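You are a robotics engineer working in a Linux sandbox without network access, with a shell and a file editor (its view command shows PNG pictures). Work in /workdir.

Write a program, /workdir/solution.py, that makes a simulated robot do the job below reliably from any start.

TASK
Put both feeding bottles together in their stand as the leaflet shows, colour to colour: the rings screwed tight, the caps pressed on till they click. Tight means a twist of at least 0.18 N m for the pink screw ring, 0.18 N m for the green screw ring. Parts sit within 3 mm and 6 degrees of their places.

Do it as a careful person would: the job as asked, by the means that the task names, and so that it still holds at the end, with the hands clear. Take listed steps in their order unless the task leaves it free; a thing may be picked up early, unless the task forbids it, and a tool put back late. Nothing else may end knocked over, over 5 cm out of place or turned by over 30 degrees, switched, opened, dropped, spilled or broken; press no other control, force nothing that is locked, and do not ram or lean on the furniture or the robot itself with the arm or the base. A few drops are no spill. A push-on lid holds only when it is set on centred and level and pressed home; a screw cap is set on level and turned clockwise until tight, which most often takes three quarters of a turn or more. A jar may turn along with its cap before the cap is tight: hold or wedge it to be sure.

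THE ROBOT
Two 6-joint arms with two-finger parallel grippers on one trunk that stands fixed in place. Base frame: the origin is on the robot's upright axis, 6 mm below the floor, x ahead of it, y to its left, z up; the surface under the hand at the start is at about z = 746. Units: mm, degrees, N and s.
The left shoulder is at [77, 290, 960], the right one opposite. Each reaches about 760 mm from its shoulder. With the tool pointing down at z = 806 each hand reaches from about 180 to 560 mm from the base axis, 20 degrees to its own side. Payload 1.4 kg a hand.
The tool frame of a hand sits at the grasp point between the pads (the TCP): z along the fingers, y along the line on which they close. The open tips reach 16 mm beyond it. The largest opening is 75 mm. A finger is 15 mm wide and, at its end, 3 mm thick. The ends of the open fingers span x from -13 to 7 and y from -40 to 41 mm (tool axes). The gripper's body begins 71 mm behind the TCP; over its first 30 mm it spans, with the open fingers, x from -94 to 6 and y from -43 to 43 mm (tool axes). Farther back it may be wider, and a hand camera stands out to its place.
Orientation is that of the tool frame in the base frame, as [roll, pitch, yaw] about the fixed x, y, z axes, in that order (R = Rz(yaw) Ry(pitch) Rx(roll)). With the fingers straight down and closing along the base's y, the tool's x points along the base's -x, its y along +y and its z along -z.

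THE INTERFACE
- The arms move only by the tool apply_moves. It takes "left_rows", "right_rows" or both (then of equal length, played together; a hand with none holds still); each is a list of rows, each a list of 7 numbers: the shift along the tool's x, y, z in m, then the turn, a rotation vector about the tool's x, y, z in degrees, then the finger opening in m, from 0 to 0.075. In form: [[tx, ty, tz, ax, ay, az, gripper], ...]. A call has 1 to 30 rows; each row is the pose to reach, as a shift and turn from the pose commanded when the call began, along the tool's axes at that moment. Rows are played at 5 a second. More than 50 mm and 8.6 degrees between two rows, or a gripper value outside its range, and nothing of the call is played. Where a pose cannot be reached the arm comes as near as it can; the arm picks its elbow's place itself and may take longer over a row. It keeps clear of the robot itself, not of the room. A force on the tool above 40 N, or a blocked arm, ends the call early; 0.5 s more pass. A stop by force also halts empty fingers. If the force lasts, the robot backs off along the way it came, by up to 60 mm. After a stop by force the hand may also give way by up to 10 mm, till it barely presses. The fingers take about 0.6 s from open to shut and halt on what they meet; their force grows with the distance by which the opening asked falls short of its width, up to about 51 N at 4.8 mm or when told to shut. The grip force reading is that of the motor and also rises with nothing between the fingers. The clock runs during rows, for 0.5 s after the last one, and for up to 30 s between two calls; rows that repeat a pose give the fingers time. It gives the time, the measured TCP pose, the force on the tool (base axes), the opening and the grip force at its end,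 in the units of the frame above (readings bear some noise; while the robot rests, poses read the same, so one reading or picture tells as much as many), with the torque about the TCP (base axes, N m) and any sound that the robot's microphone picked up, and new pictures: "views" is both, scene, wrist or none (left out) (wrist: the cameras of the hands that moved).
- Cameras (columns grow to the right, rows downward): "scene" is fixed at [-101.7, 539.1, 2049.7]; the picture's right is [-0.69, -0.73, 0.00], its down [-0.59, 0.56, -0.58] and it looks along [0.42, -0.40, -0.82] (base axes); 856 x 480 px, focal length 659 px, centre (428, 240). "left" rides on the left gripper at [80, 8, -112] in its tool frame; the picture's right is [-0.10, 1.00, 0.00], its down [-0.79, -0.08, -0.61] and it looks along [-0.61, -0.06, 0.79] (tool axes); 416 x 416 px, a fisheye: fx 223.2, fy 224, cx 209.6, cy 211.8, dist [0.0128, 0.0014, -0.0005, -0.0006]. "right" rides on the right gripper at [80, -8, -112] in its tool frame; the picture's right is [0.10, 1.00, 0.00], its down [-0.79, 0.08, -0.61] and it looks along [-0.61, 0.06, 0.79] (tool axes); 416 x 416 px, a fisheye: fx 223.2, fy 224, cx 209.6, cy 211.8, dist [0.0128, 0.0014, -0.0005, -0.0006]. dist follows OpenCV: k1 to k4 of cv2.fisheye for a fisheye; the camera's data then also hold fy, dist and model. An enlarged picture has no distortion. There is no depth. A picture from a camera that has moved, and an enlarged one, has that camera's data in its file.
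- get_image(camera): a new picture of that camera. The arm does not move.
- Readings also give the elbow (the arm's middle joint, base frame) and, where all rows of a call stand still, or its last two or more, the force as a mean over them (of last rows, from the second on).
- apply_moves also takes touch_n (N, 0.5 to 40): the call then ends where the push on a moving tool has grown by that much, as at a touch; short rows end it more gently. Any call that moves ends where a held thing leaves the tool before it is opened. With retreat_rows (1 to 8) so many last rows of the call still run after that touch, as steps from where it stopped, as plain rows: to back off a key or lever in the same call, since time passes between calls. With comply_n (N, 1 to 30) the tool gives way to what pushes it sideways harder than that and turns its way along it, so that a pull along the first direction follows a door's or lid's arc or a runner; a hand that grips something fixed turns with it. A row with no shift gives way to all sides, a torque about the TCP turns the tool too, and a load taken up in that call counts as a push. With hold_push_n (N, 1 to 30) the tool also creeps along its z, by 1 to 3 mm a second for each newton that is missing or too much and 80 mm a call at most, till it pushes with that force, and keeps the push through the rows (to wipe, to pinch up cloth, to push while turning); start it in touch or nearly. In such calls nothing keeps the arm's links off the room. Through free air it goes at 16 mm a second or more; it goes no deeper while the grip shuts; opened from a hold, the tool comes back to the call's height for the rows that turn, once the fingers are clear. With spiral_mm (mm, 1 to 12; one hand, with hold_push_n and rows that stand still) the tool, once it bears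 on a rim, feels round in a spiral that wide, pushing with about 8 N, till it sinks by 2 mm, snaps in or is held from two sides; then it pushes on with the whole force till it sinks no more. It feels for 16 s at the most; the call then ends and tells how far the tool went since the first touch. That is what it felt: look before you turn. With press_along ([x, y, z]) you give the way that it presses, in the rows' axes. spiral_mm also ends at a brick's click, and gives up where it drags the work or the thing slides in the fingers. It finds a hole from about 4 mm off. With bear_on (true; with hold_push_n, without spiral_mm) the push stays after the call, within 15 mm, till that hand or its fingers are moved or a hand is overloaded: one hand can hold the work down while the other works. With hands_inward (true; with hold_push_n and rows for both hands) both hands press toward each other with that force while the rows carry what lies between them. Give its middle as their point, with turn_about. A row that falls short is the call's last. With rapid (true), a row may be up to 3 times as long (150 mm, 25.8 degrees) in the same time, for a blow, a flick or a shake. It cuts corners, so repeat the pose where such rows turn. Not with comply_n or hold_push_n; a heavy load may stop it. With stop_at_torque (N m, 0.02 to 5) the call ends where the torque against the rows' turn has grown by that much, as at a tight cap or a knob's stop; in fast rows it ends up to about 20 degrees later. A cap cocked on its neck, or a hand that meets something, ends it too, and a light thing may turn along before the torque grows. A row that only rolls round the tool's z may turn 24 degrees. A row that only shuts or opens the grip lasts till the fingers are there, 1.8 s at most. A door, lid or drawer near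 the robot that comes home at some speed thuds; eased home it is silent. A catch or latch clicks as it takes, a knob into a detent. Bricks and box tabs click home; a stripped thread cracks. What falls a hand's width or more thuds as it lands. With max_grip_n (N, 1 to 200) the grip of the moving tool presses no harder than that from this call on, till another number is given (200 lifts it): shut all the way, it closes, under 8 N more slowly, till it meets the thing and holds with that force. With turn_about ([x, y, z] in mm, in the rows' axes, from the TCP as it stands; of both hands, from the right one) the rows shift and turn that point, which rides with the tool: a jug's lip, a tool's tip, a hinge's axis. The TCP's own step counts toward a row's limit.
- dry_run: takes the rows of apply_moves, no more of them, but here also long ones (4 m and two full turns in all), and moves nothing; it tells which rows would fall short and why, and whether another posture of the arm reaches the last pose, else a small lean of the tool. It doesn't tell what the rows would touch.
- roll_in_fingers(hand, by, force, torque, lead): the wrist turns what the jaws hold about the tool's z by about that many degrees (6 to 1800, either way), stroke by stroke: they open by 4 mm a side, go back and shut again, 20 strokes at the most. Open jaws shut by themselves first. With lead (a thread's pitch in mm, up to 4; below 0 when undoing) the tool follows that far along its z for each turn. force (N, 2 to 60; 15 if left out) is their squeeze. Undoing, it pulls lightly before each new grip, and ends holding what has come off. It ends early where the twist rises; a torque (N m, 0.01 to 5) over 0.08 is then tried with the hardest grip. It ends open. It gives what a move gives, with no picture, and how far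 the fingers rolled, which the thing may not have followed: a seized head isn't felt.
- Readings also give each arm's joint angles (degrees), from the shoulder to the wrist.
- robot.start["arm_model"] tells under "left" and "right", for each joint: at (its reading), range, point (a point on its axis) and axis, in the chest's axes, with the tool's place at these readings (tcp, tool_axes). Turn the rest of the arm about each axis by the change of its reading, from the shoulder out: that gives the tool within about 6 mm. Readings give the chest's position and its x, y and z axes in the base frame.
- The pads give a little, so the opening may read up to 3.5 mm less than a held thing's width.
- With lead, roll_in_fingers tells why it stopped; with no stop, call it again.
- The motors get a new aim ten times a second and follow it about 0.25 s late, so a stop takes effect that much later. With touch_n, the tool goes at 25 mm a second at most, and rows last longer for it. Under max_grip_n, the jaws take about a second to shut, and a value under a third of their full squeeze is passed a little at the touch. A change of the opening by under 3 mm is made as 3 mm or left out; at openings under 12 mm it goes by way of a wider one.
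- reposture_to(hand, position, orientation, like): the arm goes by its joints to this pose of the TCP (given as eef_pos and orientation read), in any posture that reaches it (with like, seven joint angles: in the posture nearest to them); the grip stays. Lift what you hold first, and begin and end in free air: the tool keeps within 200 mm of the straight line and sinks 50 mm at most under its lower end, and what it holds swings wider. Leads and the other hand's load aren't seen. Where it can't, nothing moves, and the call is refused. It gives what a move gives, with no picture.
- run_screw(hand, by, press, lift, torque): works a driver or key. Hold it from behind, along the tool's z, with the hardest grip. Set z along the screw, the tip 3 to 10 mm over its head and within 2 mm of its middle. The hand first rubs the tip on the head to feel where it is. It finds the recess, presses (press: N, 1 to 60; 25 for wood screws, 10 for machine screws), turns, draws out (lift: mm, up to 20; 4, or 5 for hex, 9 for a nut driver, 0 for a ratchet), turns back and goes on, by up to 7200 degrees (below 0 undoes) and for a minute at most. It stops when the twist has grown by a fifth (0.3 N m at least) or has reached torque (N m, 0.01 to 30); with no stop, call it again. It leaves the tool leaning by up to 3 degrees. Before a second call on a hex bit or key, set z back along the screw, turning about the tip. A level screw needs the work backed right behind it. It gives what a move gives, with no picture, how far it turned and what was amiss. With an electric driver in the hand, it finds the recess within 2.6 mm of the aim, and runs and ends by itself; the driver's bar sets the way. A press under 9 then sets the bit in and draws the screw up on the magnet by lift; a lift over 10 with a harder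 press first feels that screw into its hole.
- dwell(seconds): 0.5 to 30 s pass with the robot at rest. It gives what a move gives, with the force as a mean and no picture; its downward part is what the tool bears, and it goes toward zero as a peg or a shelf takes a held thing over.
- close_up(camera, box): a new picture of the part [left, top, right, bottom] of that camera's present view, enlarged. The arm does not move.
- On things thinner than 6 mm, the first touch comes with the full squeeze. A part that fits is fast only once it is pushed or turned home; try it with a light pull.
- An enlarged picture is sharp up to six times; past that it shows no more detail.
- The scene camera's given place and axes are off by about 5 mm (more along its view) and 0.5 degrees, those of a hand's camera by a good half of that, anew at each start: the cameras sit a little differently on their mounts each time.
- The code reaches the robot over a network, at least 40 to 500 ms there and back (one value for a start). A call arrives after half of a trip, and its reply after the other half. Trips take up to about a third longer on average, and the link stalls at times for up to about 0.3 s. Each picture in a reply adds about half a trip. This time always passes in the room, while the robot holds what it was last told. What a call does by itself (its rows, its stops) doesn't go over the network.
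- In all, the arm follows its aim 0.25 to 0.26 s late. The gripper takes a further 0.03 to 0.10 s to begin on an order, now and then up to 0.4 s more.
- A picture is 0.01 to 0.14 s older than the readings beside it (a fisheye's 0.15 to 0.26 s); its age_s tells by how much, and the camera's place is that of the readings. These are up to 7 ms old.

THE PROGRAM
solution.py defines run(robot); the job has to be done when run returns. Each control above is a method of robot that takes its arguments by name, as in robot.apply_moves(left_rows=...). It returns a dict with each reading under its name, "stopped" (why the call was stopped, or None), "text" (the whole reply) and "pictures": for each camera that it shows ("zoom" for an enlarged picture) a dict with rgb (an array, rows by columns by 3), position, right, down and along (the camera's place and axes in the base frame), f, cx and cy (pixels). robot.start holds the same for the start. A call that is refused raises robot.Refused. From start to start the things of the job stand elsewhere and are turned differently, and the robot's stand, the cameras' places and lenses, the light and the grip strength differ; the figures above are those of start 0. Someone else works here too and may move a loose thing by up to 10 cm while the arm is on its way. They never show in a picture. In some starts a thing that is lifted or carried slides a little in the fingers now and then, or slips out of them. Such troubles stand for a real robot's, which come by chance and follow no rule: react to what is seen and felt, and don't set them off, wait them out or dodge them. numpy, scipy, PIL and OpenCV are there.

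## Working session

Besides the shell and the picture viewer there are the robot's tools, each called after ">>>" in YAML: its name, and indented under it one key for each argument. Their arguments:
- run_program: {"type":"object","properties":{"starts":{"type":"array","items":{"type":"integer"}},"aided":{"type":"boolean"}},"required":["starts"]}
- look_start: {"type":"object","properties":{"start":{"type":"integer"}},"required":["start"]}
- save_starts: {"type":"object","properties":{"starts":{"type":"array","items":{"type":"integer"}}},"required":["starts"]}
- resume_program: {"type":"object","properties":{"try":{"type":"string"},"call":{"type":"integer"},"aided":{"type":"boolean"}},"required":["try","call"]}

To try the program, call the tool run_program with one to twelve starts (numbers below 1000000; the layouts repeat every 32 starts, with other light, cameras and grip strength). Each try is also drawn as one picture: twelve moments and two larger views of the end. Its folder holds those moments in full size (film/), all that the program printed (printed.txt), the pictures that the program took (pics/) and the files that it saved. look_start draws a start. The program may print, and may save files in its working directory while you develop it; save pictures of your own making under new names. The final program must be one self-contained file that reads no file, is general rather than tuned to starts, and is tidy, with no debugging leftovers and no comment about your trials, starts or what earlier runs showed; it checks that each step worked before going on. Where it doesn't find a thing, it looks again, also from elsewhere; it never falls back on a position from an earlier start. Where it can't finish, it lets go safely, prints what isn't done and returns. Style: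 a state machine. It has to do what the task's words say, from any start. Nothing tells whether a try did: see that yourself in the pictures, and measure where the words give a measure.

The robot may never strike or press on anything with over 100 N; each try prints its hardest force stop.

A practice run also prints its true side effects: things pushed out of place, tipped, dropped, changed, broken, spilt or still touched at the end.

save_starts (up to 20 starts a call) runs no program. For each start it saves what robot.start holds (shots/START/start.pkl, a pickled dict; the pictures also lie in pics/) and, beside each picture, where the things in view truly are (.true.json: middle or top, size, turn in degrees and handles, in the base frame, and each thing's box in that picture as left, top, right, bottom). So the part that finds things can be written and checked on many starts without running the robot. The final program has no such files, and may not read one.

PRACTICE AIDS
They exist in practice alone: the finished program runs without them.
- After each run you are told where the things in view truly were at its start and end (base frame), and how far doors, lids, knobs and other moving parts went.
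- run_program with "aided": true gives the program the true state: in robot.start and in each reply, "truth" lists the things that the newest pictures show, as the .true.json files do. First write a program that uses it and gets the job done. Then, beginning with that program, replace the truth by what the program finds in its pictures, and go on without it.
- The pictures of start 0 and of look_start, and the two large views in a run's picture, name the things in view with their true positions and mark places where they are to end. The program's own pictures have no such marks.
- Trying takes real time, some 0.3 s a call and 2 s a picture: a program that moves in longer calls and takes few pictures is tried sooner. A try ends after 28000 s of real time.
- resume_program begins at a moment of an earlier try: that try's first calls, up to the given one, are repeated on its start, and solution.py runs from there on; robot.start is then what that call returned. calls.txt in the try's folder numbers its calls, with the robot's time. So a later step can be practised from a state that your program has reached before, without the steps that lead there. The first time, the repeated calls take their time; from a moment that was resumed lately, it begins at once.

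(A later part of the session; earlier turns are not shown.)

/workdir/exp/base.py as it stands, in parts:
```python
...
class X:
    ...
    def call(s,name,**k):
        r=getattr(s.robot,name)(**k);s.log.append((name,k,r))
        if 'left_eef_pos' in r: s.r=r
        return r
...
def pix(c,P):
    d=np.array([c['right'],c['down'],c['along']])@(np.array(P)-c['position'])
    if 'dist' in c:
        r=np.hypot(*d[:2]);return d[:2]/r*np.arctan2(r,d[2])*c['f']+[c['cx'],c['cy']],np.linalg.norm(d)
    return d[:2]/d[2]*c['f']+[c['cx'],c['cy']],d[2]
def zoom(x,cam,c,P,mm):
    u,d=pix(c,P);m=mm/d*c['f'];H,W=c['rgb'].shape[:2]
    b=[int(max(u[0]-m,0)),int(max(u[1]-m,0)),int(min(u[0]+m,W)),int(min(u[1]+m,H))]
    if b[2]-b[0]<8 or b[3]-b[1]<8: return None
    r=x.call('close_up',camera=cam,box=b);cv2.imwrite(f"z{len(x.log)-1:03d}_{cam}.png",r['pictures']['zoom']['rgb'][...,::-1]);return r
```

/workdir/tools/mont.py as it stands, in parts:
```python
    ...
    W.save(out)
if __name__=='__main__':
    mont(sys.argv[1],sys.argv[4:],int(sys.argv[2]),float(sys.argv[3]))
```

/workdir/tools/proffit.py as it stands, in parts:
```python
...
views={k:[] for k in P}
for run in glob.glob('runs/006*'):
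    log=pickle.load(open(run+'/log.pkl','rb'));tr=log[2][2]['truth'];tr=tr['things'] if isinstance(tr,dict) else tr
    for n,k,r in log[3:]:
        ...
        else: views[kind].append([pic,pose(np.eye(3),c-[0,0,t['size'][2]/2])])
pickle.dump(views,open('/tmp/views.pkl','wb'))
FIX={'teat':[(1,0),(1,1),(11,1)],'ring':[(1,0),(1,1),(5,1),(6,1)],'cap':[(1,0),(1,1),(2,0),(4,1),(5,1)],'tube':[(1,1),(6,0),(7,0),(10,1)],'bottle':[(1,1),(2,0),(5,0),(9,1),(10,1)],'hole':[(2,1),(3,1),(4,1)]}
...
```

View /workdir/view/a.png

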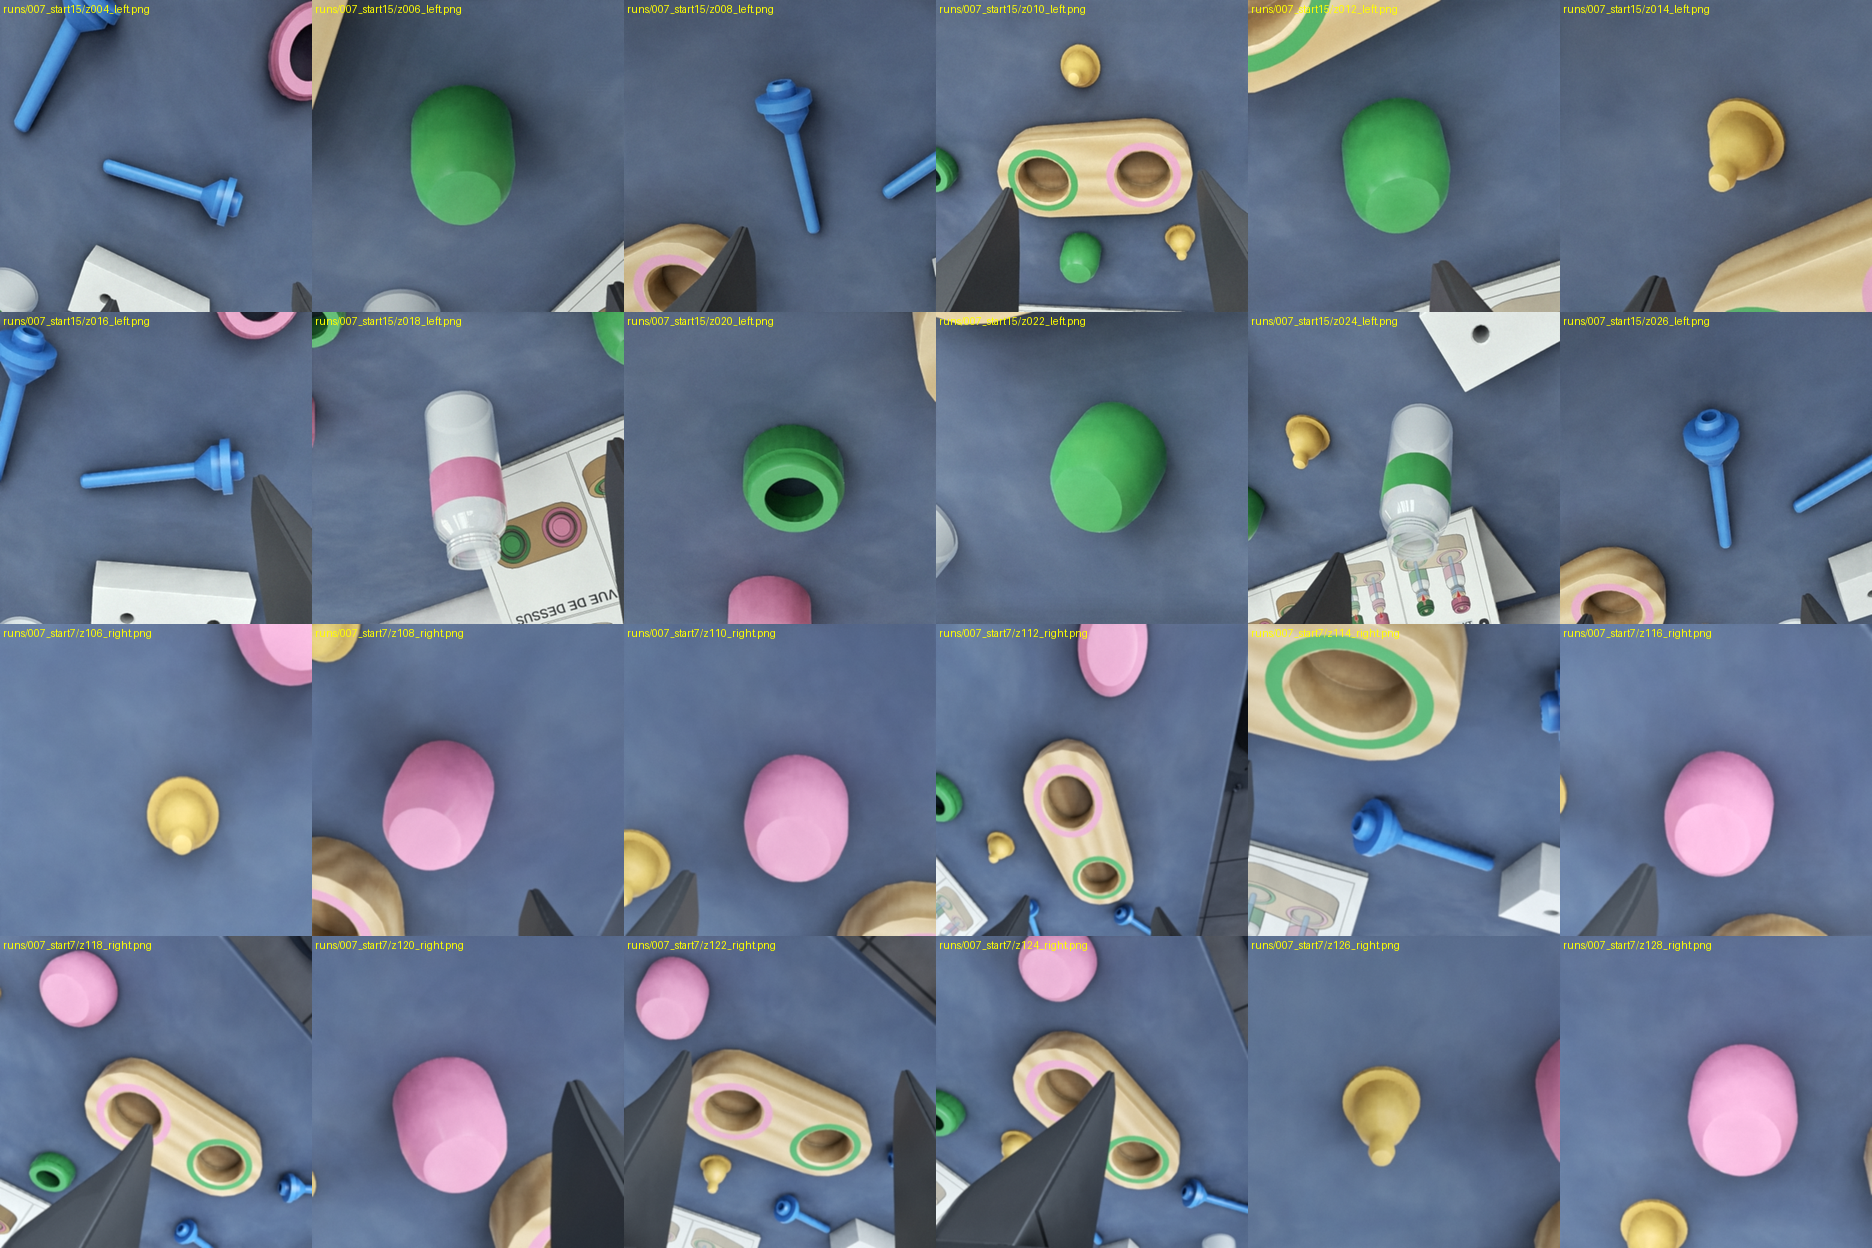

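```bash
cd /workdir; cat > src/10_geometry.py <<'E'
import itertools
from dataclasses import dataclass, field
from functools import cached_property

import cv2
import numpy as np
from scipy.ndimage import gaussian_filter1d
from scipy.spatial.transform import Rotation

# ---------------------------------------------------------------- geometry (mm, degrees)

X, Y, Z = np.eye(3)
norm = np.linalg.norm


def unit(v):
    return v / np.maximum(norm(v, axis=-1, keepdims=True), 1e-9)


def turn(vector):
    """Rotation matrix of a rotation vector."""
    return cv2.Rodrigues(np.radians(np.asarray(vector, float)))[0]


def turn_of(matrix):
    """Rotation vector of a rotation matrix or pose."""
    return Rotation.from_matrix(matrix[:3, :3]).as_rotvec(degrees=True)


def pose(rotation=np.eye(3), position=(0, 0, 0)):
    result = np.eye(4)
    result[:3, :3], result[:3, 3] = rotation, position
    return result


def shift(vector):
    return pose(position=vector)


def inverse(frame):
    return pose(frame[:3, :3].T, -frame[:3, :3].T @ frame[:3, 3])


def apply(frame, points):
    return np.asarray(points) @ frame[:3, :3].T + frame[:3, 3]


def about(point, vector):
    """The motion that turns by a rotation vector about a point."""
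    rotation = turn(vector)
    return pose(rotation, point - rotation @ point)


def nudged(frame, step):
    """A pose shifted by step[:3] and turned about its origin by step[3:], in the outer axes."""
    return pose(turn(step[3:6]) @ frame[:3, :3], frame[:3, 3] + step[:3])


def step_between(start, end):
    """The step that nudges one pose into another."""
    return np.r_[end[:3, 3] - start[:3, 3], turn_of(end[:3, :3] @ start[:3, :3].T)]


def angle_between(a, b):
    return np.degrees(np.arctan2(norm(np.cross(a, b)), np.dot(a, b)))


def swing(a, b):
    """The shortest rotation vector that takes direction a to direction b."""
    return unit(np.cross(a, b)) * angle_between(a, b)


def heading(vector):
    return np.degrees(np.arctan2(vector[1], vector[0]))


def circle(radius, height, count=24):
    a = np.linspace(0, 2 * np.pi, count, endpoint=False)
    return np.c_[radius * np.cos(a), radius * np.sin(a), np.full(count, float(height))]


E
cat > src/20_shapes.py <<'E'
# ---------------------------------------------------------------- shapes of the parts

PAINT, GLASS, HOLLOW = "paint", "glass", "hollow"


@dataclass
class Outline:
    """Points on the edges of a shape, the edges' directions, and the ways out of the shape."""
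    points: np.ndarray
    tangents: np.ndarray
    outward: np.ndarray
    colours: np.ndarray

    def part(self, keep):
        return Outline(self.points[keep], self.tangents[keep], self.outward[keep], self.colours[keep])

    @staticmethod
    def joined(pieces):
        points, tangents, outward, colours = zip(*pieces)
        names = np.repeat(colours, [len(p) for p in points])
        return Outline(np.vstack(points), np.vstack(tangents), np.vstack(outward), names)


class Lathe:
    """A solid of revolution, given as corners (radius, height, kind of the face that follows)."""
    CELL = 0.25

    def __init__(self, *corners):
        self.profile = np.array([c[:2] for c in corners], float)
        self.faces = [c[2] if len(c) > 2 else PAINT for c in corners[:-1]]
        self.radius, self.height = self.profile.max(axis=0)
        self.middle = np.array([0, 0, self.height / 2])
        self.size = np.hypot(self.radius, self.height / 2)
        self.rims = np.array([circle(r, z) for r, z in self.profile])
        section = np.zeros((int(self.height / self.CELL) + 5, int(self.radius / self.CELL) + 3), np.uint8)
        cv2.fillPoly(section, [np.int32(np.round(self.profile / self.CELL + [0, 2]))], 1)
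        self.section = cv2.erode(section, np.ones((3, 3), np.uint8)) > 0

    def contains(self, points):
        row = np.clip(points[..., 2] / self.CELL + 2.5, 0, self.section.shape[0] - 1).astype(int)
        column = np.minimum(np.hypot(points[..., 0], points[..., 1]) / self.CELL + 0.5, self.section.shape[1] - 1)
        return self.section[row, column.astype(int)]

    def pieces(self):
        """Convex pieces that make up the outer shape."""
        return np.concatenate([self.rims[:-1], self.rims[1:]], axis=1)

    def outline(self, eye, colour, spacing):
        """The edges that show from the point eye."""
        radii, heights = self.profile.T
        ways = unit(np.diff(self.profile, axis=0))
        normals = np.c_[ways[:, 1], -ways[:, 0]]
        distance, bearing = np.hypot(eye[0], eye[1]), np.arctan2(eye[1], eye[0])
        pieces = []

        def spun(vector, angles):
            vector = np.broadcast_to(vector, (len(angles), 2))
            return np.stack([vector[:, 0] * np.cos(angles), vector[:, 0] * np.sin(angles), vector[:, 1]], axis=1)

        def faces_eye(i, angles):
            return normals[i, 0] * (distance * np.cos(angles - bearing) - radii[i]) + normals[i, 1] * (eye[2] - heights[i]) > 0

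        for i in range(1, len(radii) - 1):
            before, after = self.faces[i - 1], self.faces[i]
            angles = np.arange(0, 2 * np.pi, min(spacing / radii[i], 0.5))
            first, second = faces_eye(i - 1, angles), faces_eye(i, angles)
            if before == after == HOLLOW or ways[i] @ normals[i - 1] > 0.01:
                continue
            if after == HOLLOW:
                shown, outward, name = first, ways[i - 1], "any"
            elif before == HOLLOW:
                shown, outward, name = second, -ways[i], "any"
            elif before != after:
                shown, outward, name = first & second, ways[i - 1] if before == PAINT else -ways[i], colour
            else:
                shown, outward, name = first != second, normals[i - 1] + normals[i], colour if after == PAINT else "any"
            angles = angles[shown]
            pieces.append((spun(self.profile[i], angles), spun([1, 0], angles + np.pi / 2), spun(outward, angles), name))
        for i in np.flatnonzero(normals[:, 0] > 0.01):
            cosine = (radii[i] - normals[i, 1] * (eye[2] - heights[i]) / normals[i, 0]) / max(distance, 1e-6)
            count = int(norm(self.profile[i + 1] - self.profile[i]) / spacing)
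            if abs(cosine) < 1 and count:
                along = self.profile[i] + np.outer((np.arange(count) + 0.5) / count, self.profile[i + 1] - self.profile[i])
                for side in (1, -1):
                    angles = np.full(count, bearing + side * np.arccos(cosine))
                    pieces.append((spun(along, angles), spun(ways[i], angles), spun(normals[i], angles),
                                   colour if self.faces[i] == PAINT else "any"))
        edges = Outline.joined(pieces)
        steps = np.arange(1.5, 50, 2.0)[:, None] * unit(eye - edges.points)[:, None]
        covered = self.contains(edges.points[:, None] + steps).any(axis=1)
        if GLASS not in self.faces:
            covered |= self.contains(edges.points[:, None] - steps).any(axis=1) & (edges.colours != "any")
        return edges.part(~covered)


class StandShape:
    """The wooden stand: its x axis runs from the pink hole to the green one."""
    HOLES = {"pink": np.array([-52.0, 0, 0]), "green": np.array([52.0, 0, 0])}
    MARK_RADII = (29.5, 37.0)
    FLOOR = 6.0
    radius, height, size = 46.0, 36.0, 100.0
    middle = np.array([0, 0, 36.0])

    def pieces(self):
        return np.vstack([circle(self.radius, z) + hole for hole in self.HOLES.values() for z in (0, self.height)])[None]

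    def outline(self, eye, colour, spacing):
        pieces = []
        for (name, hole), (radius, way) in itertools.product(self.HOLES.items(), zip(self.MARK_RADII, (-1, 1))):
            radial = circle(1, 0, max(12, int(6.3 * radius / spacing)))
            pieces.append((hole + radius * radial + self.height * Z, np.cross(Z, radial), way * radial, name))
        return Outline.joined(pieces)


SHAPES = {
    "stand": StandShape(),
    "bottle": Lathe((0, 0, GLASS), (23.5, 0, GLASS), (26, 2.5, GLASS), (26.15, 60, PAINT), (26.15, 92, GLASS),
                    (26, 98, GLASS), (23.7, 104, GLASS), (17.5, 111, GLASS), (18, 114, GLASS), (18, 126, GLASS),
                    (15.8, 126, HOLLOW), (15.8, 110, HOLLOW), (0, 110)),
    "tube": Lathe((0, 0), (4, 0), (5, 2), (5, 80), (14, 92), (15, 98), (18, 98), (18, 104), (9, 104), (9, 109),
                  (7, 112), (0, 112)),
    "teat": Lathe((0, 0), (18, 0), (18, 2.5), (13.4, 2.5), (13.2, 12), (12.4, 17), (10, 22.5), (5.2, 28),
                  (5.4, 31), (6, 35), (4.4, 39), (0, 40)),
    "ring": Lathe((19, 20.5, HOLLOW), (19, 0), (24.4, 0), (24.4, 15.5), (22, 15.5), (22, 21.7), (20.9, 23.5),
                  (14, 23.5, HOLLOW), (14, 20.5, HOLLOW), (19, 20.5)),
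    "cap": Lathe((0, 0), (25, 0), (25, 28), (22.4, 41), (17, 49), (0, 50)),
}

E
cat > src/30_vision.py <<'E'
# ---------------------------------------------------------------- pictures

# Each colour is a stretch in the plane (log R/G, log B/G), measured from the colour of the table.
COLOURS = {
    "table": ((-0.03, 0.04), (0.02, -0.04)),
    "grey": ((0.08, -0.14), (0.17, -0.27)),
    "pink": ((0.34, -0.11), (1.50, 0.42)),
    "green": ((-0.16, -0.48), (-1.30, -1.20)),
    "blue": ((-0.25, 0.10), (-1.30, 0.70)),
    "amber": ((0.27, -0.62), (0.52, -1.50)),
    "wood": ((0.27, -0.43), (0.60, -0.88)),
}
TINT_RANGE, TINT_CELLS = 1.6, 256


def colour_tables():
    """For each colour, how surely a tint belongs to it."""
    axis = np.linspace(-TINT_RANGE, TINT_RANGE, TINT_CELLS)
    grid = np.stack(np.meshgrid(axis, axis, indexing="ij"), axis=-1)
    weights = {}
    for name, ends in COLOURS.items():
        start, way = np.array(ends[0]), np.subtract(ends[1], ends[0])
        share = np.clip((grid - start) @ way / (way @ way), 0, 1)
        weights[name] = np.exp(-norm(grid - start - share[..., None] * way, axis=-1) / 0.025)
    total = sum(weights.values())
    return {name: np.float32(weight / total) for name, weight in weights.items()}


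COLOUR_TABLES = colour_tables()


def tints_of(rgb):
    logs = np.log(cv2.GaussianBlur(np.float32(rgb), (0, 0), 0.7) + 6)
    return np.dstack([logs[..., 0] - logs[..., 1], logs[..., 2] - logs[..., 1]])


def sample(image, pixels):
    flat = np.float32(pixels.reshape(pixels.shape[0], -1, 2))
    values = cv2.remap(image, flat, None, cv2.INTER_LINEAR, borderMode=cv2.BORDER_REPLICATE)
    return values.reshape(pixels.shape[:-1] + image.shape[2:])


class Picture:
    """A picture with its lens and the pose of its camera (x right, y down, z along the view)."""

    def __init__(self, shot, place, table_tint):
        self.rgb = np.float32(shot["rgb"])
        self.focal = np.array([shot["f"], shot.get("fy", shot["f"])])
        self.centre = np.array([shot["cx"], shot["cy"]]) - 0.5
        self.fisheye = shot.get("dist")
        self.place, self.table_tint = place, table_tint
        self.hidden = np.zeros(self.rgb.shape[:2], np.uint8)
        self._colours = {}

    @cached_property
    def _cells(self):
        scaled = (tints_of(self.rgb) - self.table_tint + TINT_RANGE) / (2 * TINT_RANGE) * (TINT_CELLS - 1)
        return np.clip(scaled + 0.5, 0, TINT_CELLS - 1).astype(int)

    def colour(self, name):
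        """How surely each pixel has that colour."""
        if name not in self._colours:
            self._colours[name] = COLOUR_TABLES[name][self._cells[..., 0], self._cells[..., 1]]
        return self._colours[name]

    def _bend(self, angle):
        k1, k2, k3, k4 = self.fisheye
        square = np.minimum(angle * angle, 2.5)
        return 1 + square * (k1 + square * (k2 + square * (k3 + square * k4)))

    def project(self, points):
        local = (points - self.place[:3, 3]) @ self.place[:3, :3]
        if self.fisheye is None:
            return local[..., :2] / np.maximum(local[..., 2:], 5.0) * self.focal + self.centre
        off_axis = np.hypot(local[..., :1], local[..., 1:2]) + 1e-9
        angle = np.arctan2(off_axis, local[..., 2:])
        return local[..., :2] * (angle * self._bend(angle) / off_axis) * self.focal + self.centre

    def rays(self, pixels):
        flat = (pixels - self.centre) / self.focal
        radius = norm(flat, axis=-1, keepdims=True) + 1e-9
        angle = np.arctan(radius) if self.fisheye is None else radius / self._bend(radius / self._bend(radius))
        return np.concatenate([flat / radius * np.sin(angle), np.cos(angle)], axis=-1) @ self.place[:3, :3].T

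    def on_level(self, pixels, height):
        """Where the rays through these pixels meet a level plane."""
        rays = self.rays(pixels)
        return self.place[:3, 3] + rays * (height - self.place[2, 3]) / np.minimum(rays[..., 2:], -1e-3)

    def scale(self, point):
        """Pixels per mm near a point."""
        local = (point - self.place[:3, 3]) @ self.place[:3, :3]
        return self.focal[0] / max(local[2] if self.fisheye is None else norm(local), 20)

    def shows(self, pixels, hidden=None):
        """Which pixels lie in the picture with nothing known in front of them."""
        limit = np.array(self.rgb.shape[1::-1])
        inside = ((pixels > 3) & (pixels < limit - 4)).all(axis=-1)
        if self.fisheye is not None:
            inside &= norm((pixels - self.centre) / self.focal, axis=-1) < 1.06
        cells = np.clip(pixels + 0.5, 0, limit - 1).astype(int)
        return inside & ((self.hidden if hidden is None else hidden)[cells[..., 1], cells[..., 0]] == 0)

    def cover(self, pieces, margin=0):
        """A mask of the pixels that these convex pieces cover."""
        mask = np.zeros_like(self.hidden)
        for piece in pieces:
            if ((piece - self.place[:3, 3]) @ self.place[:3, 2]).max() > 5:
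                hull = cv2.convexHull(np.int32(np.clip(self.project(piece), -8000, 8000) * 4))
                cv2.fillConvexPoly(mask, hull, 1, shift=2)
        width = 2 * int(round(margin)) + 1
        return cv2.dilate(mask, cv2.getStructuringElement(cv2.MORPH_ELLIPSE, (width, width)))


# ---------------------------------------------------------------- fitting a shape to a picture

@dataclass
class Fit:
    """A pose found in a picture. The weight is the inverse covariance of a step that nudges it."""
    pose: np.ndarray
    weight: np.ndarray
    support: float
    seen: float

    @property
    def good(self):
        return self.support > 0.6 and self.seen > 0.3


def trace(picture, frame, edges):
    """Points of an outline in the room and in the picture, with its normals in the picture."""
    points = apply(frame, edges.points)
    pixels = picture.project(points)
    along = picture.project(points + 0.1 * edges.tangents @ frame[:3, :3].T) - pixels
    outward = picture.project(points + 0.1 * edges.outward @ frame[:3, :3].T) - pixels
    normals = unit(along[:, ::-1] * [1, -1])
    return points, pixels, normals * np.where((normals * outward).sum(axis=1) < 0, -1, 1)[:, None]


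def best_slide(picture, pixels, normals, colours, reach, stride):
    """The shift in the picture that lays an outline best on the borders of its colours."""
    steps = np.arange(-np.ceil(reach / stride), np.ceil(reach / stride) + 1) * stride
    slides = np.stack(np.meshgrid(steps, steps), axis=-1).reshape(-1, 2)
    score = np.zeros(len(slides))
    for name in set(colours) - {"any"}:
        chosen = colours == name
        share = cv2.GaussianBlur(picture.colour(name) * (picture.hidden == 0), (0, 0), stride / 2)
        spots, across = pixels[chosen][:, None] + slides, stride * normals[chosen][:, None]
        score += np.maximum(sample(share, spots - across) - sample(share, spots + across), 0).sum(axis=0)
    return slides[np.argmax(score * (1 - 0.25 * (norm(slides, axis=1) / reach) ** 2))]


def find_edges(picture, pixels, normals, colours, reach):
    """How far along its normal each edge truly lies, and whether it was found."""
    offsets, found = np.zeros(len(pixels)), np.full(len(pixels), reach < 4)
    stride = max(1.0, reach / 10)
    steps = np.arange(-np.ceil(reach / stride) - 3, np.ceil(reach / stride) + 4) * stride
    for name in set(colours) - {"any"}:
        chosen = colours == name
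        share = sample(picture.colour(name), pixels[chosen][:, None] + normals[chosen][:, None] * steps[:, None])
        means = (share[:, :-2] + share[:, 1:-1] + share[:, 2:]) / 3
        fall = means[:, :-4] - means[:, 4:]
        best = np.argmax(fall * np.exp(-0.3 * (steps[3:-3] / reach) ** 2), axis=1)
        offsets[chosen], found[chosen] = steps[3:-3][best], fall[np.arange(len(best)), best] > 0.4
    if reach < 8:
        steps = np.arange(-5, 5.1, 0.5)
        values = sample(picture.rgb, pixels[:, None] + normals[:, None] * (offsets[:, None] + steps)[..., None])
        slopes = gaussian_filter1d(values, 1.5, axis=1, order=1)
        hues = slopes - np.where(colours == "any", 0, 0.6)[:, None, None] * slopes.mean(axis=2, keepdims=True)
        strength = norm(hues, axis=2)
        best = 5 + np.argmax(strength[:, 5:-5], axis=1)
        before, peak, after = (strength[np.arange(len(best)), best + k] for k in (-1, 0, 1))
        offsets += steps[best] + np.clip(0.25 * (before - after) / (before - 2 * peak + after - 1e-9), -0.5, 0.5)
        found &= (peak >= np.maximum(before, after)) & (peak > np.where(colours == "any", 3.0, 1.0))
    return offsets, found


def edge_slopes(picture, frame, points, pixels, normals):
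    """How each edge moves along its normal when the pose is nudged."""
    moves = np.stack([((picture.project(points + 0.05 * axis) - pixels) * normals).sum(axis=1) / 0.05 for axis in (X, Y, Z)], axis=1)
    return np.c_[moves, np.radians(np.cross(points - frame[:3, 3], moves))]


def fit_shape(picture, shape, colour, guess, spread, hidden=None):
    """Fits a shape near a guessed pose; spread is the doubt of the guess, as a step about the shape's middle."""
    hidden = picture.hidden if hidden is None else hidden | picture.hidden
    spread = np.asarray(spread, float)
    start = frame = guess @ shift(shape.middle)
    scale = picture.scale(start[:3, 3])
    failure = Fit(guess, np.zeros((6, 6)), 0.0, 0.0)

    def edges_now():
        edges = shape.outline(apply(inverse(frame), picture.place[:3, 3]) + shape.middle, colour, max(1.0, 2.0 / scale))
        edges.points = edges.points - shape.middle
        return edges

    reach = 2.5 * scale * (spread[:3].max() + np.radians(spread[3:].max()) * shape.size / 2)
    stride = max(2.0, 2.5 * scale, reach / 16)
    if reach > 2 * stride:
        edges = edges_now()
        edges = edges.part(slice(None, None, len(edges.points) // 80 + 1))
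        _, pixels, normals = trace(picture, frame, edges)
        slid = picture.project(start[:3, 3]) + best_slide(picture, pixels, normals, edges.colours, reach, stride)
        ray, offset = picture.rays(slid), start[:3, 3] - picture.place[:3, 3]
        depth = (ray * offset / spread[:3] ** 2).sum() / (ray * ray / spread[:3] ** 2).sum()
        frame = pose(start[:3, :3], picture.place[:3, 3] + depth * ray)
        reach = min(reach, 2.5 * stride)
    reaches = [3.0, 3.0, 3.0]
    while reaches[0] < reach:
        reaches.insert(0, reaches[0] * 1.6)
    for count, reach in enumerate(reaches):
        if count in (0, len(reaches) - 2):
            every = edges_now()
        points, pixels, normals = trace(picture, frame, every)
        shown = picture.shows(pixels, hidden)
        if shown.sum() < 8:
            return failure
        points, pixels, normals, colours = points[shown], pixels[shown], normals[shown], every.colours[shown]
        offsets, found = find_edges(picture, pixels, normals, colours, reach)
        plain = colours == "any"
        slopes = np.c_[edge_slopes(picture, frame, points, pixels, normals), ~plain, plain]
        prior = np.diag(1 / np.r_[spread, 0.15, 0.4] ** 2)
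        noise = max(reach / 3 - 0.5, 0.5) * np.sqrt(max(1, len(pixels) / 80)) * np.where(plain, 2, 1)
        step = np.zeros(8)
        for tolerance in (reach / 2, reach / 4, reach / 5):
            weights = found / (1 + ((offsets - slopes @ step) / tolerance) ** 2) ** 2 / noise ** 2
            weight = slopes.T @ (weights[:, None] * slopes)
            step = np.linalg.solve(weight + prior, slopes.T @ (weights * offsets) + prior @ np.r_[step_between(frame, start), 0, 0])
        frame = nudged(frame, step)
    agree = found & (abs(offsets - slopes @ step) < max(0.9, 0.45 * scale))
    judged = ~plain if (~plain).any() else plain
    weight = weight[:6, :6] - weight[:6, 6:] @ np.linalg.solve((weight + prior)[6:, 6:], weight[6:, :6])
    lever = np.eye(6)
    lever[:3, 3:] = np.radians(np.cross(np.eye(3), frame[:3, :3] @ shape.middle).T)
    seen = judged.sum() / max((every.colours != "any").sum() or len(every.points), 1)
    result = Fit(frame @ shift(-shape.middle), lever.T @ weight @ lever, float(agree[judged].mean()), float(seen))
    result.debug = (pixels, agree, points, normals, offsets - slopes[:, :6] @ step[:6], colours)  # DEBUG
    return result


E
cat > tools/lib.py <<'E'
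import glob,os
_here=os.path.dirname(os.path.abspath(__file__))
def load(upto='99'):
    import types,sys
    m=types.ModuleType('sol');sys.modules['sol']=m
    for f in sorted(glob.glob(_here+'/../src/[0-9]*.py')):
        if os.path.basename(f)[:2]<=upto: exec(compile(open(f).read(),f,'exec'),m.__dict__)
    return m
E
cat > tools/campose.py <<'E'
# true camera pose of every hand picture from the true places; saves per-object fits
import sys,pickle;sys.path.insert(0,'tools');import lib;lib.load('30')
from sol import *
np.set_printoptions(precision=2,suppress=True,linewidth=200)
def tint(rgb):
    uv=tints_of(rgb);m=(uv[...,0]<-.05)&(uv[...,1]>.18)&(uv[...,1]<.6)&(rgb[...,1]>40);t=np.median(uv[m],0)
    for _ in range(8): t=np.median(uv[norm(uv-t,axis=2)<.06],0)
    return t
def place(p): 
    R=np.array([p['right'],p['down'],p['along']]).T;u,_,v=np.linalg.svd(R);return pose(u@v,p['position'])
def truths(r):
    tr=r['truth'];tr=tr['things'] if isinstance(tr,dict) else tr;out=[]
    for t in tr:
        k=t['name'].split()[-1];c=t['name'].split()[0]
        if k in SHAPES: out.append([k,c,pose(turn(Z*t['yaw']) if k=='stand' else np.eye(3),np.array(t['centre'])-Z*SHAPES[k].height/2),np.array(t['centre'])])
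    return out
def draw(pic,fits,k=2):
    im=cv2.resize(pic.rgb[...,::-1].astype(np.uint8),None,fx=k,fy=k)
    for f in fits:
        if hasattr(f,'debug'):
            for u,a in zip(*f.debug[:2]): cv2.circle(im,tuple(np.int32(((u+.5)*k-.5)*16)),14,(0,255,255) if a else (0,0,255),-1,16,4)
            cv2.putText(im,'%.2f %.2f'%(f.support,f.seen),tuple(np.int32(f.debug[0].mean(0)*k)),0,.45,(255,255,255))
    return im
if __name__=='__main__':
  for run in sys.argv[1:]:
    log=pickle.load(open(run+'/log.pkl','rb'));TR=[t for t in truths(log[0][2])]
    tn={h:tint(next(r['pictures'][h]['rgb'] for n,k,r in log[1:] if h in r.get('pictures',{}))) for h in('left','right')}
    sc=log[0][2]['pictures']['scene'];out=[];ims=[];tube={}
    for i,(n,k,r) in enumerate(log):
        if 'left_eef_pos' in r: last=r
        for c,p in r.get('pictures',{}).items():
            h=k.get('camera',c)
            if h=='scene' or i==0: continue
            pic=Picture(p,place(p),tn[h]);fits=[]
            for j,(kind,col,T,cen) in enumerate(TR):
                if not pic.shows(pic.project(cen)) or (cen-pic.place[:3,3])@pic.place[:3,2]<0: continue
                if kind=='tube':
                    G=lambda a:pose(turn(Z*a)@turn(Y*82.3),cen)@shift(-56*Z)
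                    f=max((fit_shape(pic,SHAPES[kind],col,G(a),[14,14,14,3,3,12]) for a in ([tube[j]] if j in tube else range(0,360,20))),key=lambda f:f.support*f.seen)
                    if f.support*f.seen>.8: tube[j]=heading(f.pose[:3,2])
                else: f=fit_shape(pic,SHAPES[kind],col,T,[14,14,14,4,4,4])
                fits.append(f)
                if f.support>.75 and f.seen>.7: out.append(dict(i=i,h=h,zoom=c=='zoom',j=j,kind=kind,fit=f,place=pic.place,read={a:b for a,b in last.items() if a.startswith(h)},t=last['time_s']))
            if i<30: ims.append(draw(pic,fits))
    pickle.dump((TR,out),open(run+'/fits.pkl','wb'));print(run,len(out))
    cv2.imwrite('view/a.png',cv2.resize(np.vstack([np.hstack(ims[k:k+4]) for k in (4,12,16)]),None,fx=.6,fy=.6,interpolation=cv2.INTER_AREA))
E
rm -f view/a.png; export OMP_NUM_THREADS=1 OPENBLAS_NUM_THREADS=1; time python3 tools/campose.py runs/007_start15
```

```text
runs/007_start15 537
real	0m8.407s
user	0m8.158s
sys	0m0.216s
```

View /workdir/view/a.png

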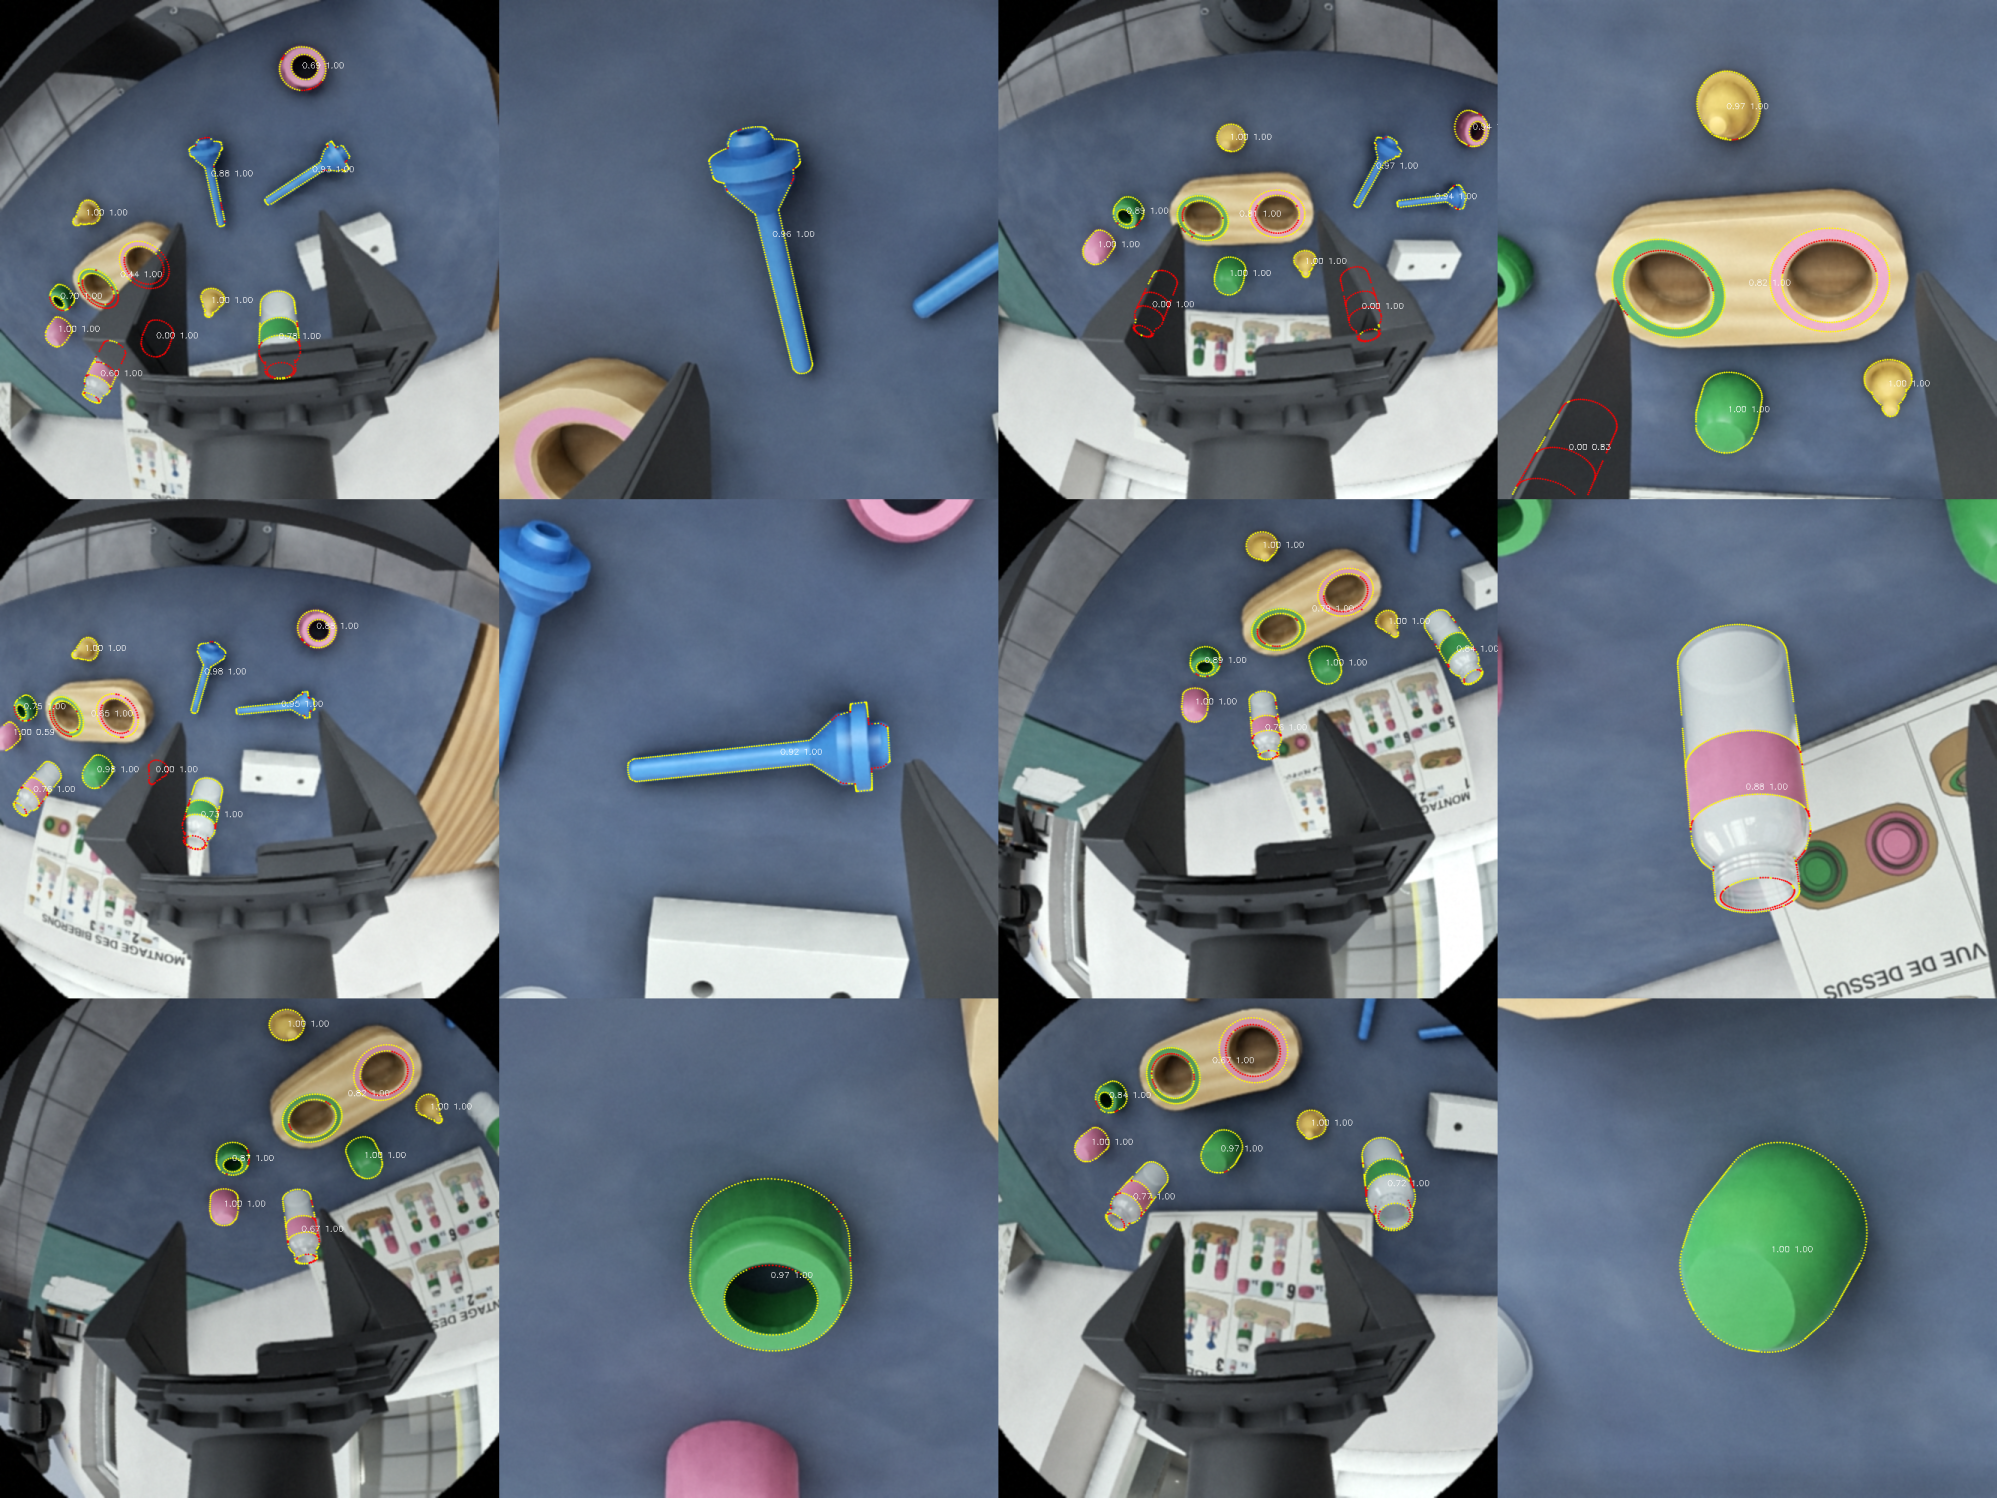

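```bash
cd /workdir; export OMP_NUM_THREADS=1 OPENBLAS_NUM_THREADS=1; (python3 tools/campose.py runs/007_start4 runs/007_start7 & python3 tools/campose.py runs/007_start12; wait); cat > tools/prof2.py <<'E'
import sys,pickle,glob;sys.path.insert(0,'tools')
from campose import *
V={k:[] for k in SHAPES}
for run in glob.glob('runs/007*'):
    log=pickle.load(open(run+'/log.pkl','rb'));TR,out=pickle.load(open(run+'/fits.pkl','rb'))
    tn={h:tint(next(r['pictures'][h]['rgb'] for n,k,r in log[1:] if h in r.get('pictures',{}))) for h in('left','right')}
    for o in out:
        p=log[o['i']][2]['pictures'].get('zoom')
        if p is not None and o['fit'].seen>.95:
            pic=Picture(p,place(p),tn[o['h']])
            if pic.scale(o['fit'].pose[:3,3])>(1.2 if o['kind']=='stand' else 1.9): V[o['kind']].append([pic,TR[o['j']][1],o['fit'].pose,np.array([3,3,3,2,2,2.]),o['fit'].pose])
old=pickle.load(open('/tmp/views.pkl','rb'))
for run in glob.glob('runs/006*'):
    log=pickle.load(open(run+'/log.pkl','rb'));tn=tint(log[2][2]['pictures']['scene']['rgb'])
    for n,k,r in log[3:]:
        p=r['pictures']['zoom'];pic=Picture(p,place(p),tn)
        for kind,col,T,cen in truths(log[2][2]):
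            if not pic.shows(pic.project(cen)):continue
            Gs=[pose(turn(Z*a)@turn(Y*82.3),cen)@shift(-56*Z) for a in range(0,360,10)] if kind=='tube' else [T]
            sp=np.array([5,5,5,.5,.5,6 if kind=='tube' else 1])
            f=max((fit_shape(pic,SHAPES[kind],col,G,sp) for G in Gs),key=lambda f:f.support*f.seen)
            if f.support*f.seen>.6: V[kind].append([pic,col,f.pose,sp*[.4,.4,.4,1,1,.3],f.pose])
FIX={'teat':[(1,0),(2,0),(1,1),(11,1)],'ring':[(2,0),(3,0),(2,1),(6,1),(7,1)],'cap':[(1,0),(1,1),(2,0),(5,1)],'tube':[(1,1),(6,0),(7,0)],'bottle':[(1,1),(2,0),(5,0)]}
import sol
plots=[]
for kind in sys.argv[1:]:
    sh=SHAPES[kind];st=kind=='stand'
    p=np.array([sh.HOLES['green'][0],*sh.MARK_RADII]) if st else sh.profile.ravel().copy()
    for it in range(7):
        H=np.zeros((len(p),len(p)));g=np.zeros(len(p));sup=[];P=[]
        for v in V[kind]:
            pic,col,T,sp,T0=v;f=fit_shape(pic,sh,col,T0,sp);sup.append(f.support)
            if f.support<.5: continue
            u,a,pts,nn,e,cols=f.debug;J=edge_slopes(pic,f.pose,pts,u,nn);L=apply(inverse(f.pose),pts);m=J[:,:3]@f.pose[:3,:3];K=np.zeros((len(u),len(p)));ar=np.arange(len(u))
            if st:
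                s=np.sign(L[:,0]);d=L[:,:2]-np.c_[s*p[0],0*s];K[:,0]=s*m[:,0];K[ar,1+(norm(d,axis=1)>33)]=(unit(d)*m[:,:2]).sum(1)
            else:
                rz=np.c_[np.hypot(L[:,0],L[:,1]),L[:,2]];m2=np.c_[(unit(L[:,:2])*m[:,:2]).sum(1),m[:,2]];pr=sh.profile;w=np.diff(pr,axis=0)
                t=np.clip(((rz[:,None]-pr[:-1])*w).sum(2)/(w*w).sum(1),0,1);i=norm(rz[:,None]-pr[:-1]-t[...,None]*w,axis=2).argmin(1);t=t[ar,i]
                for c in(0,1): K[ar,2*i+c]=(1-t)*m2[:,c];K[ar,2*i+2+c]=t*m2[:,c]
                P.append(rz+m2*(e/(m2*m2).sum(1))[:,None])
            sc=pic.scale(f.pose[:3,3]);w=(abs(e)<max(1.2,.8*sc))/(1+(e/max(.6,.25*sc))**2)**2/max(1,sc/4)**2
            A=J.T@(w[:,None]*J)+np.diag(.25/sp**2);B=J.T@(w[:,None]*K)
            H+=K.T@(w[:,None]*K)-B.T@np.linalg.solve(A,B);g+=K.T@(w*e)
        pw=np.full(len(p),10.)
        if not st:
            for i,j in FIX[kind]: pw[2*i+j]=1e7
            pw[::2][p[::2]==0]=1e9
        else: pw[2]=1e7
        p=p+np.linalg.solve(H+np.diag(pw),g)
        if st: sh.HOLES={'pink':-p[0]*X,'green':p[0]*X};sh.MARK_RADII=p[1:]
        else:
            p[abs(p)<.01]=0;sh=Lathe(*[(*a,b) for a,b in zip(p.reshape(-1,2),sh.faces+[0])])
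        if it in(0,6):print(kind,len(sup),np.median(sup))
    print(p.round(2).tolist() if st else [tuple(a) for a in p.reshape(-1,2).round(2).tolist()])
    if not st:
        k=min(25,950/sh.height);im=np.full((1000,int(sh.radius*k+40),3),255,np.uint8)
        for x in np.vstack(P): cv2.circle(im,(int(x[0]*k),int(980-x[1]*k)),0,(200,0,0),-1)
        cv2.polylines(im,[np.int32(sh.profile*[k,-k]+[0,980])],False,(0,0,255));plots.append(im)
if plots: cv2.imwrite('view/a.png',np.hstack(plots))
E
rm -f view/a.png; time python3 tools/prof2.py stand teat ring cap tube bottle
```

```text
runs/007_start12 497
runs/007_start4 503
runs/007_start7 483
stand 8 0.8638230004411416
stand 8 0.8689733253497727
[52.24, 29.59, 37.0]
teat 41 0.8926174496644296
teat 41 0.918918918918919
[(0.0, -0.02), (18.0, 0.0), (18.0, 2.66), (13.81, 2.51), (13.22, 13.55), (12.59, 15.45), (10.47, 20.91), (5.9, 26.67), (5.48, 30.57), (5.99, 34.9), (4.5, 38.77), (0.0, 40.0)]
ring 28 0.9899243693213542
ring 28 0.9950124378109453
[(19.0, 20.5), (18.92, 0.0), (24.4, 0.0), (24.4, 16.23), (22.01, 15.49), (22.07, 21.78), (20.79, 23.5), (14.04, 23.5), (14.06, 20.3), (19.0, 20.5)]
cap 29 1.0
cap 29 1.0
[(0.0, 0.0), (25.0, 0.0), (25.0, 28.45), (22.58, 40.29), (17.15, 48.86), (0.0, 50.0)]
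tube 9 0.9358108108108109
tube 9 0.9532374100719424
[(0.0, 0.0), (3.82, 0.0), (5.02, 2.13), (5.0, 79.92), (14.64, 91.97), (14.98, 98.01), (18.0, 97.86), (18.0, 103.92), (9.61, 104.03), (9.01, 108.65), (7.61, 111.82), (0.0, 112.0)]
bottle 3 0.9380530973451328
bottle 3 0.7318840579710145
[(0.0, -0.03), (24.34, 0.0), (26.0, 3.63), (26.3, 59.68), (26.41, 91.45), (26.0, 97.52), (24.54, 103.44), (17.49, 110.71), (18.54, 114.83), (18.12, 125.9), (15.54, 126.0), (15.8, 110.02), (0.0, 110.0)]
real	0m17.654s
user	0m16.912s
sys	0m0.724s
```

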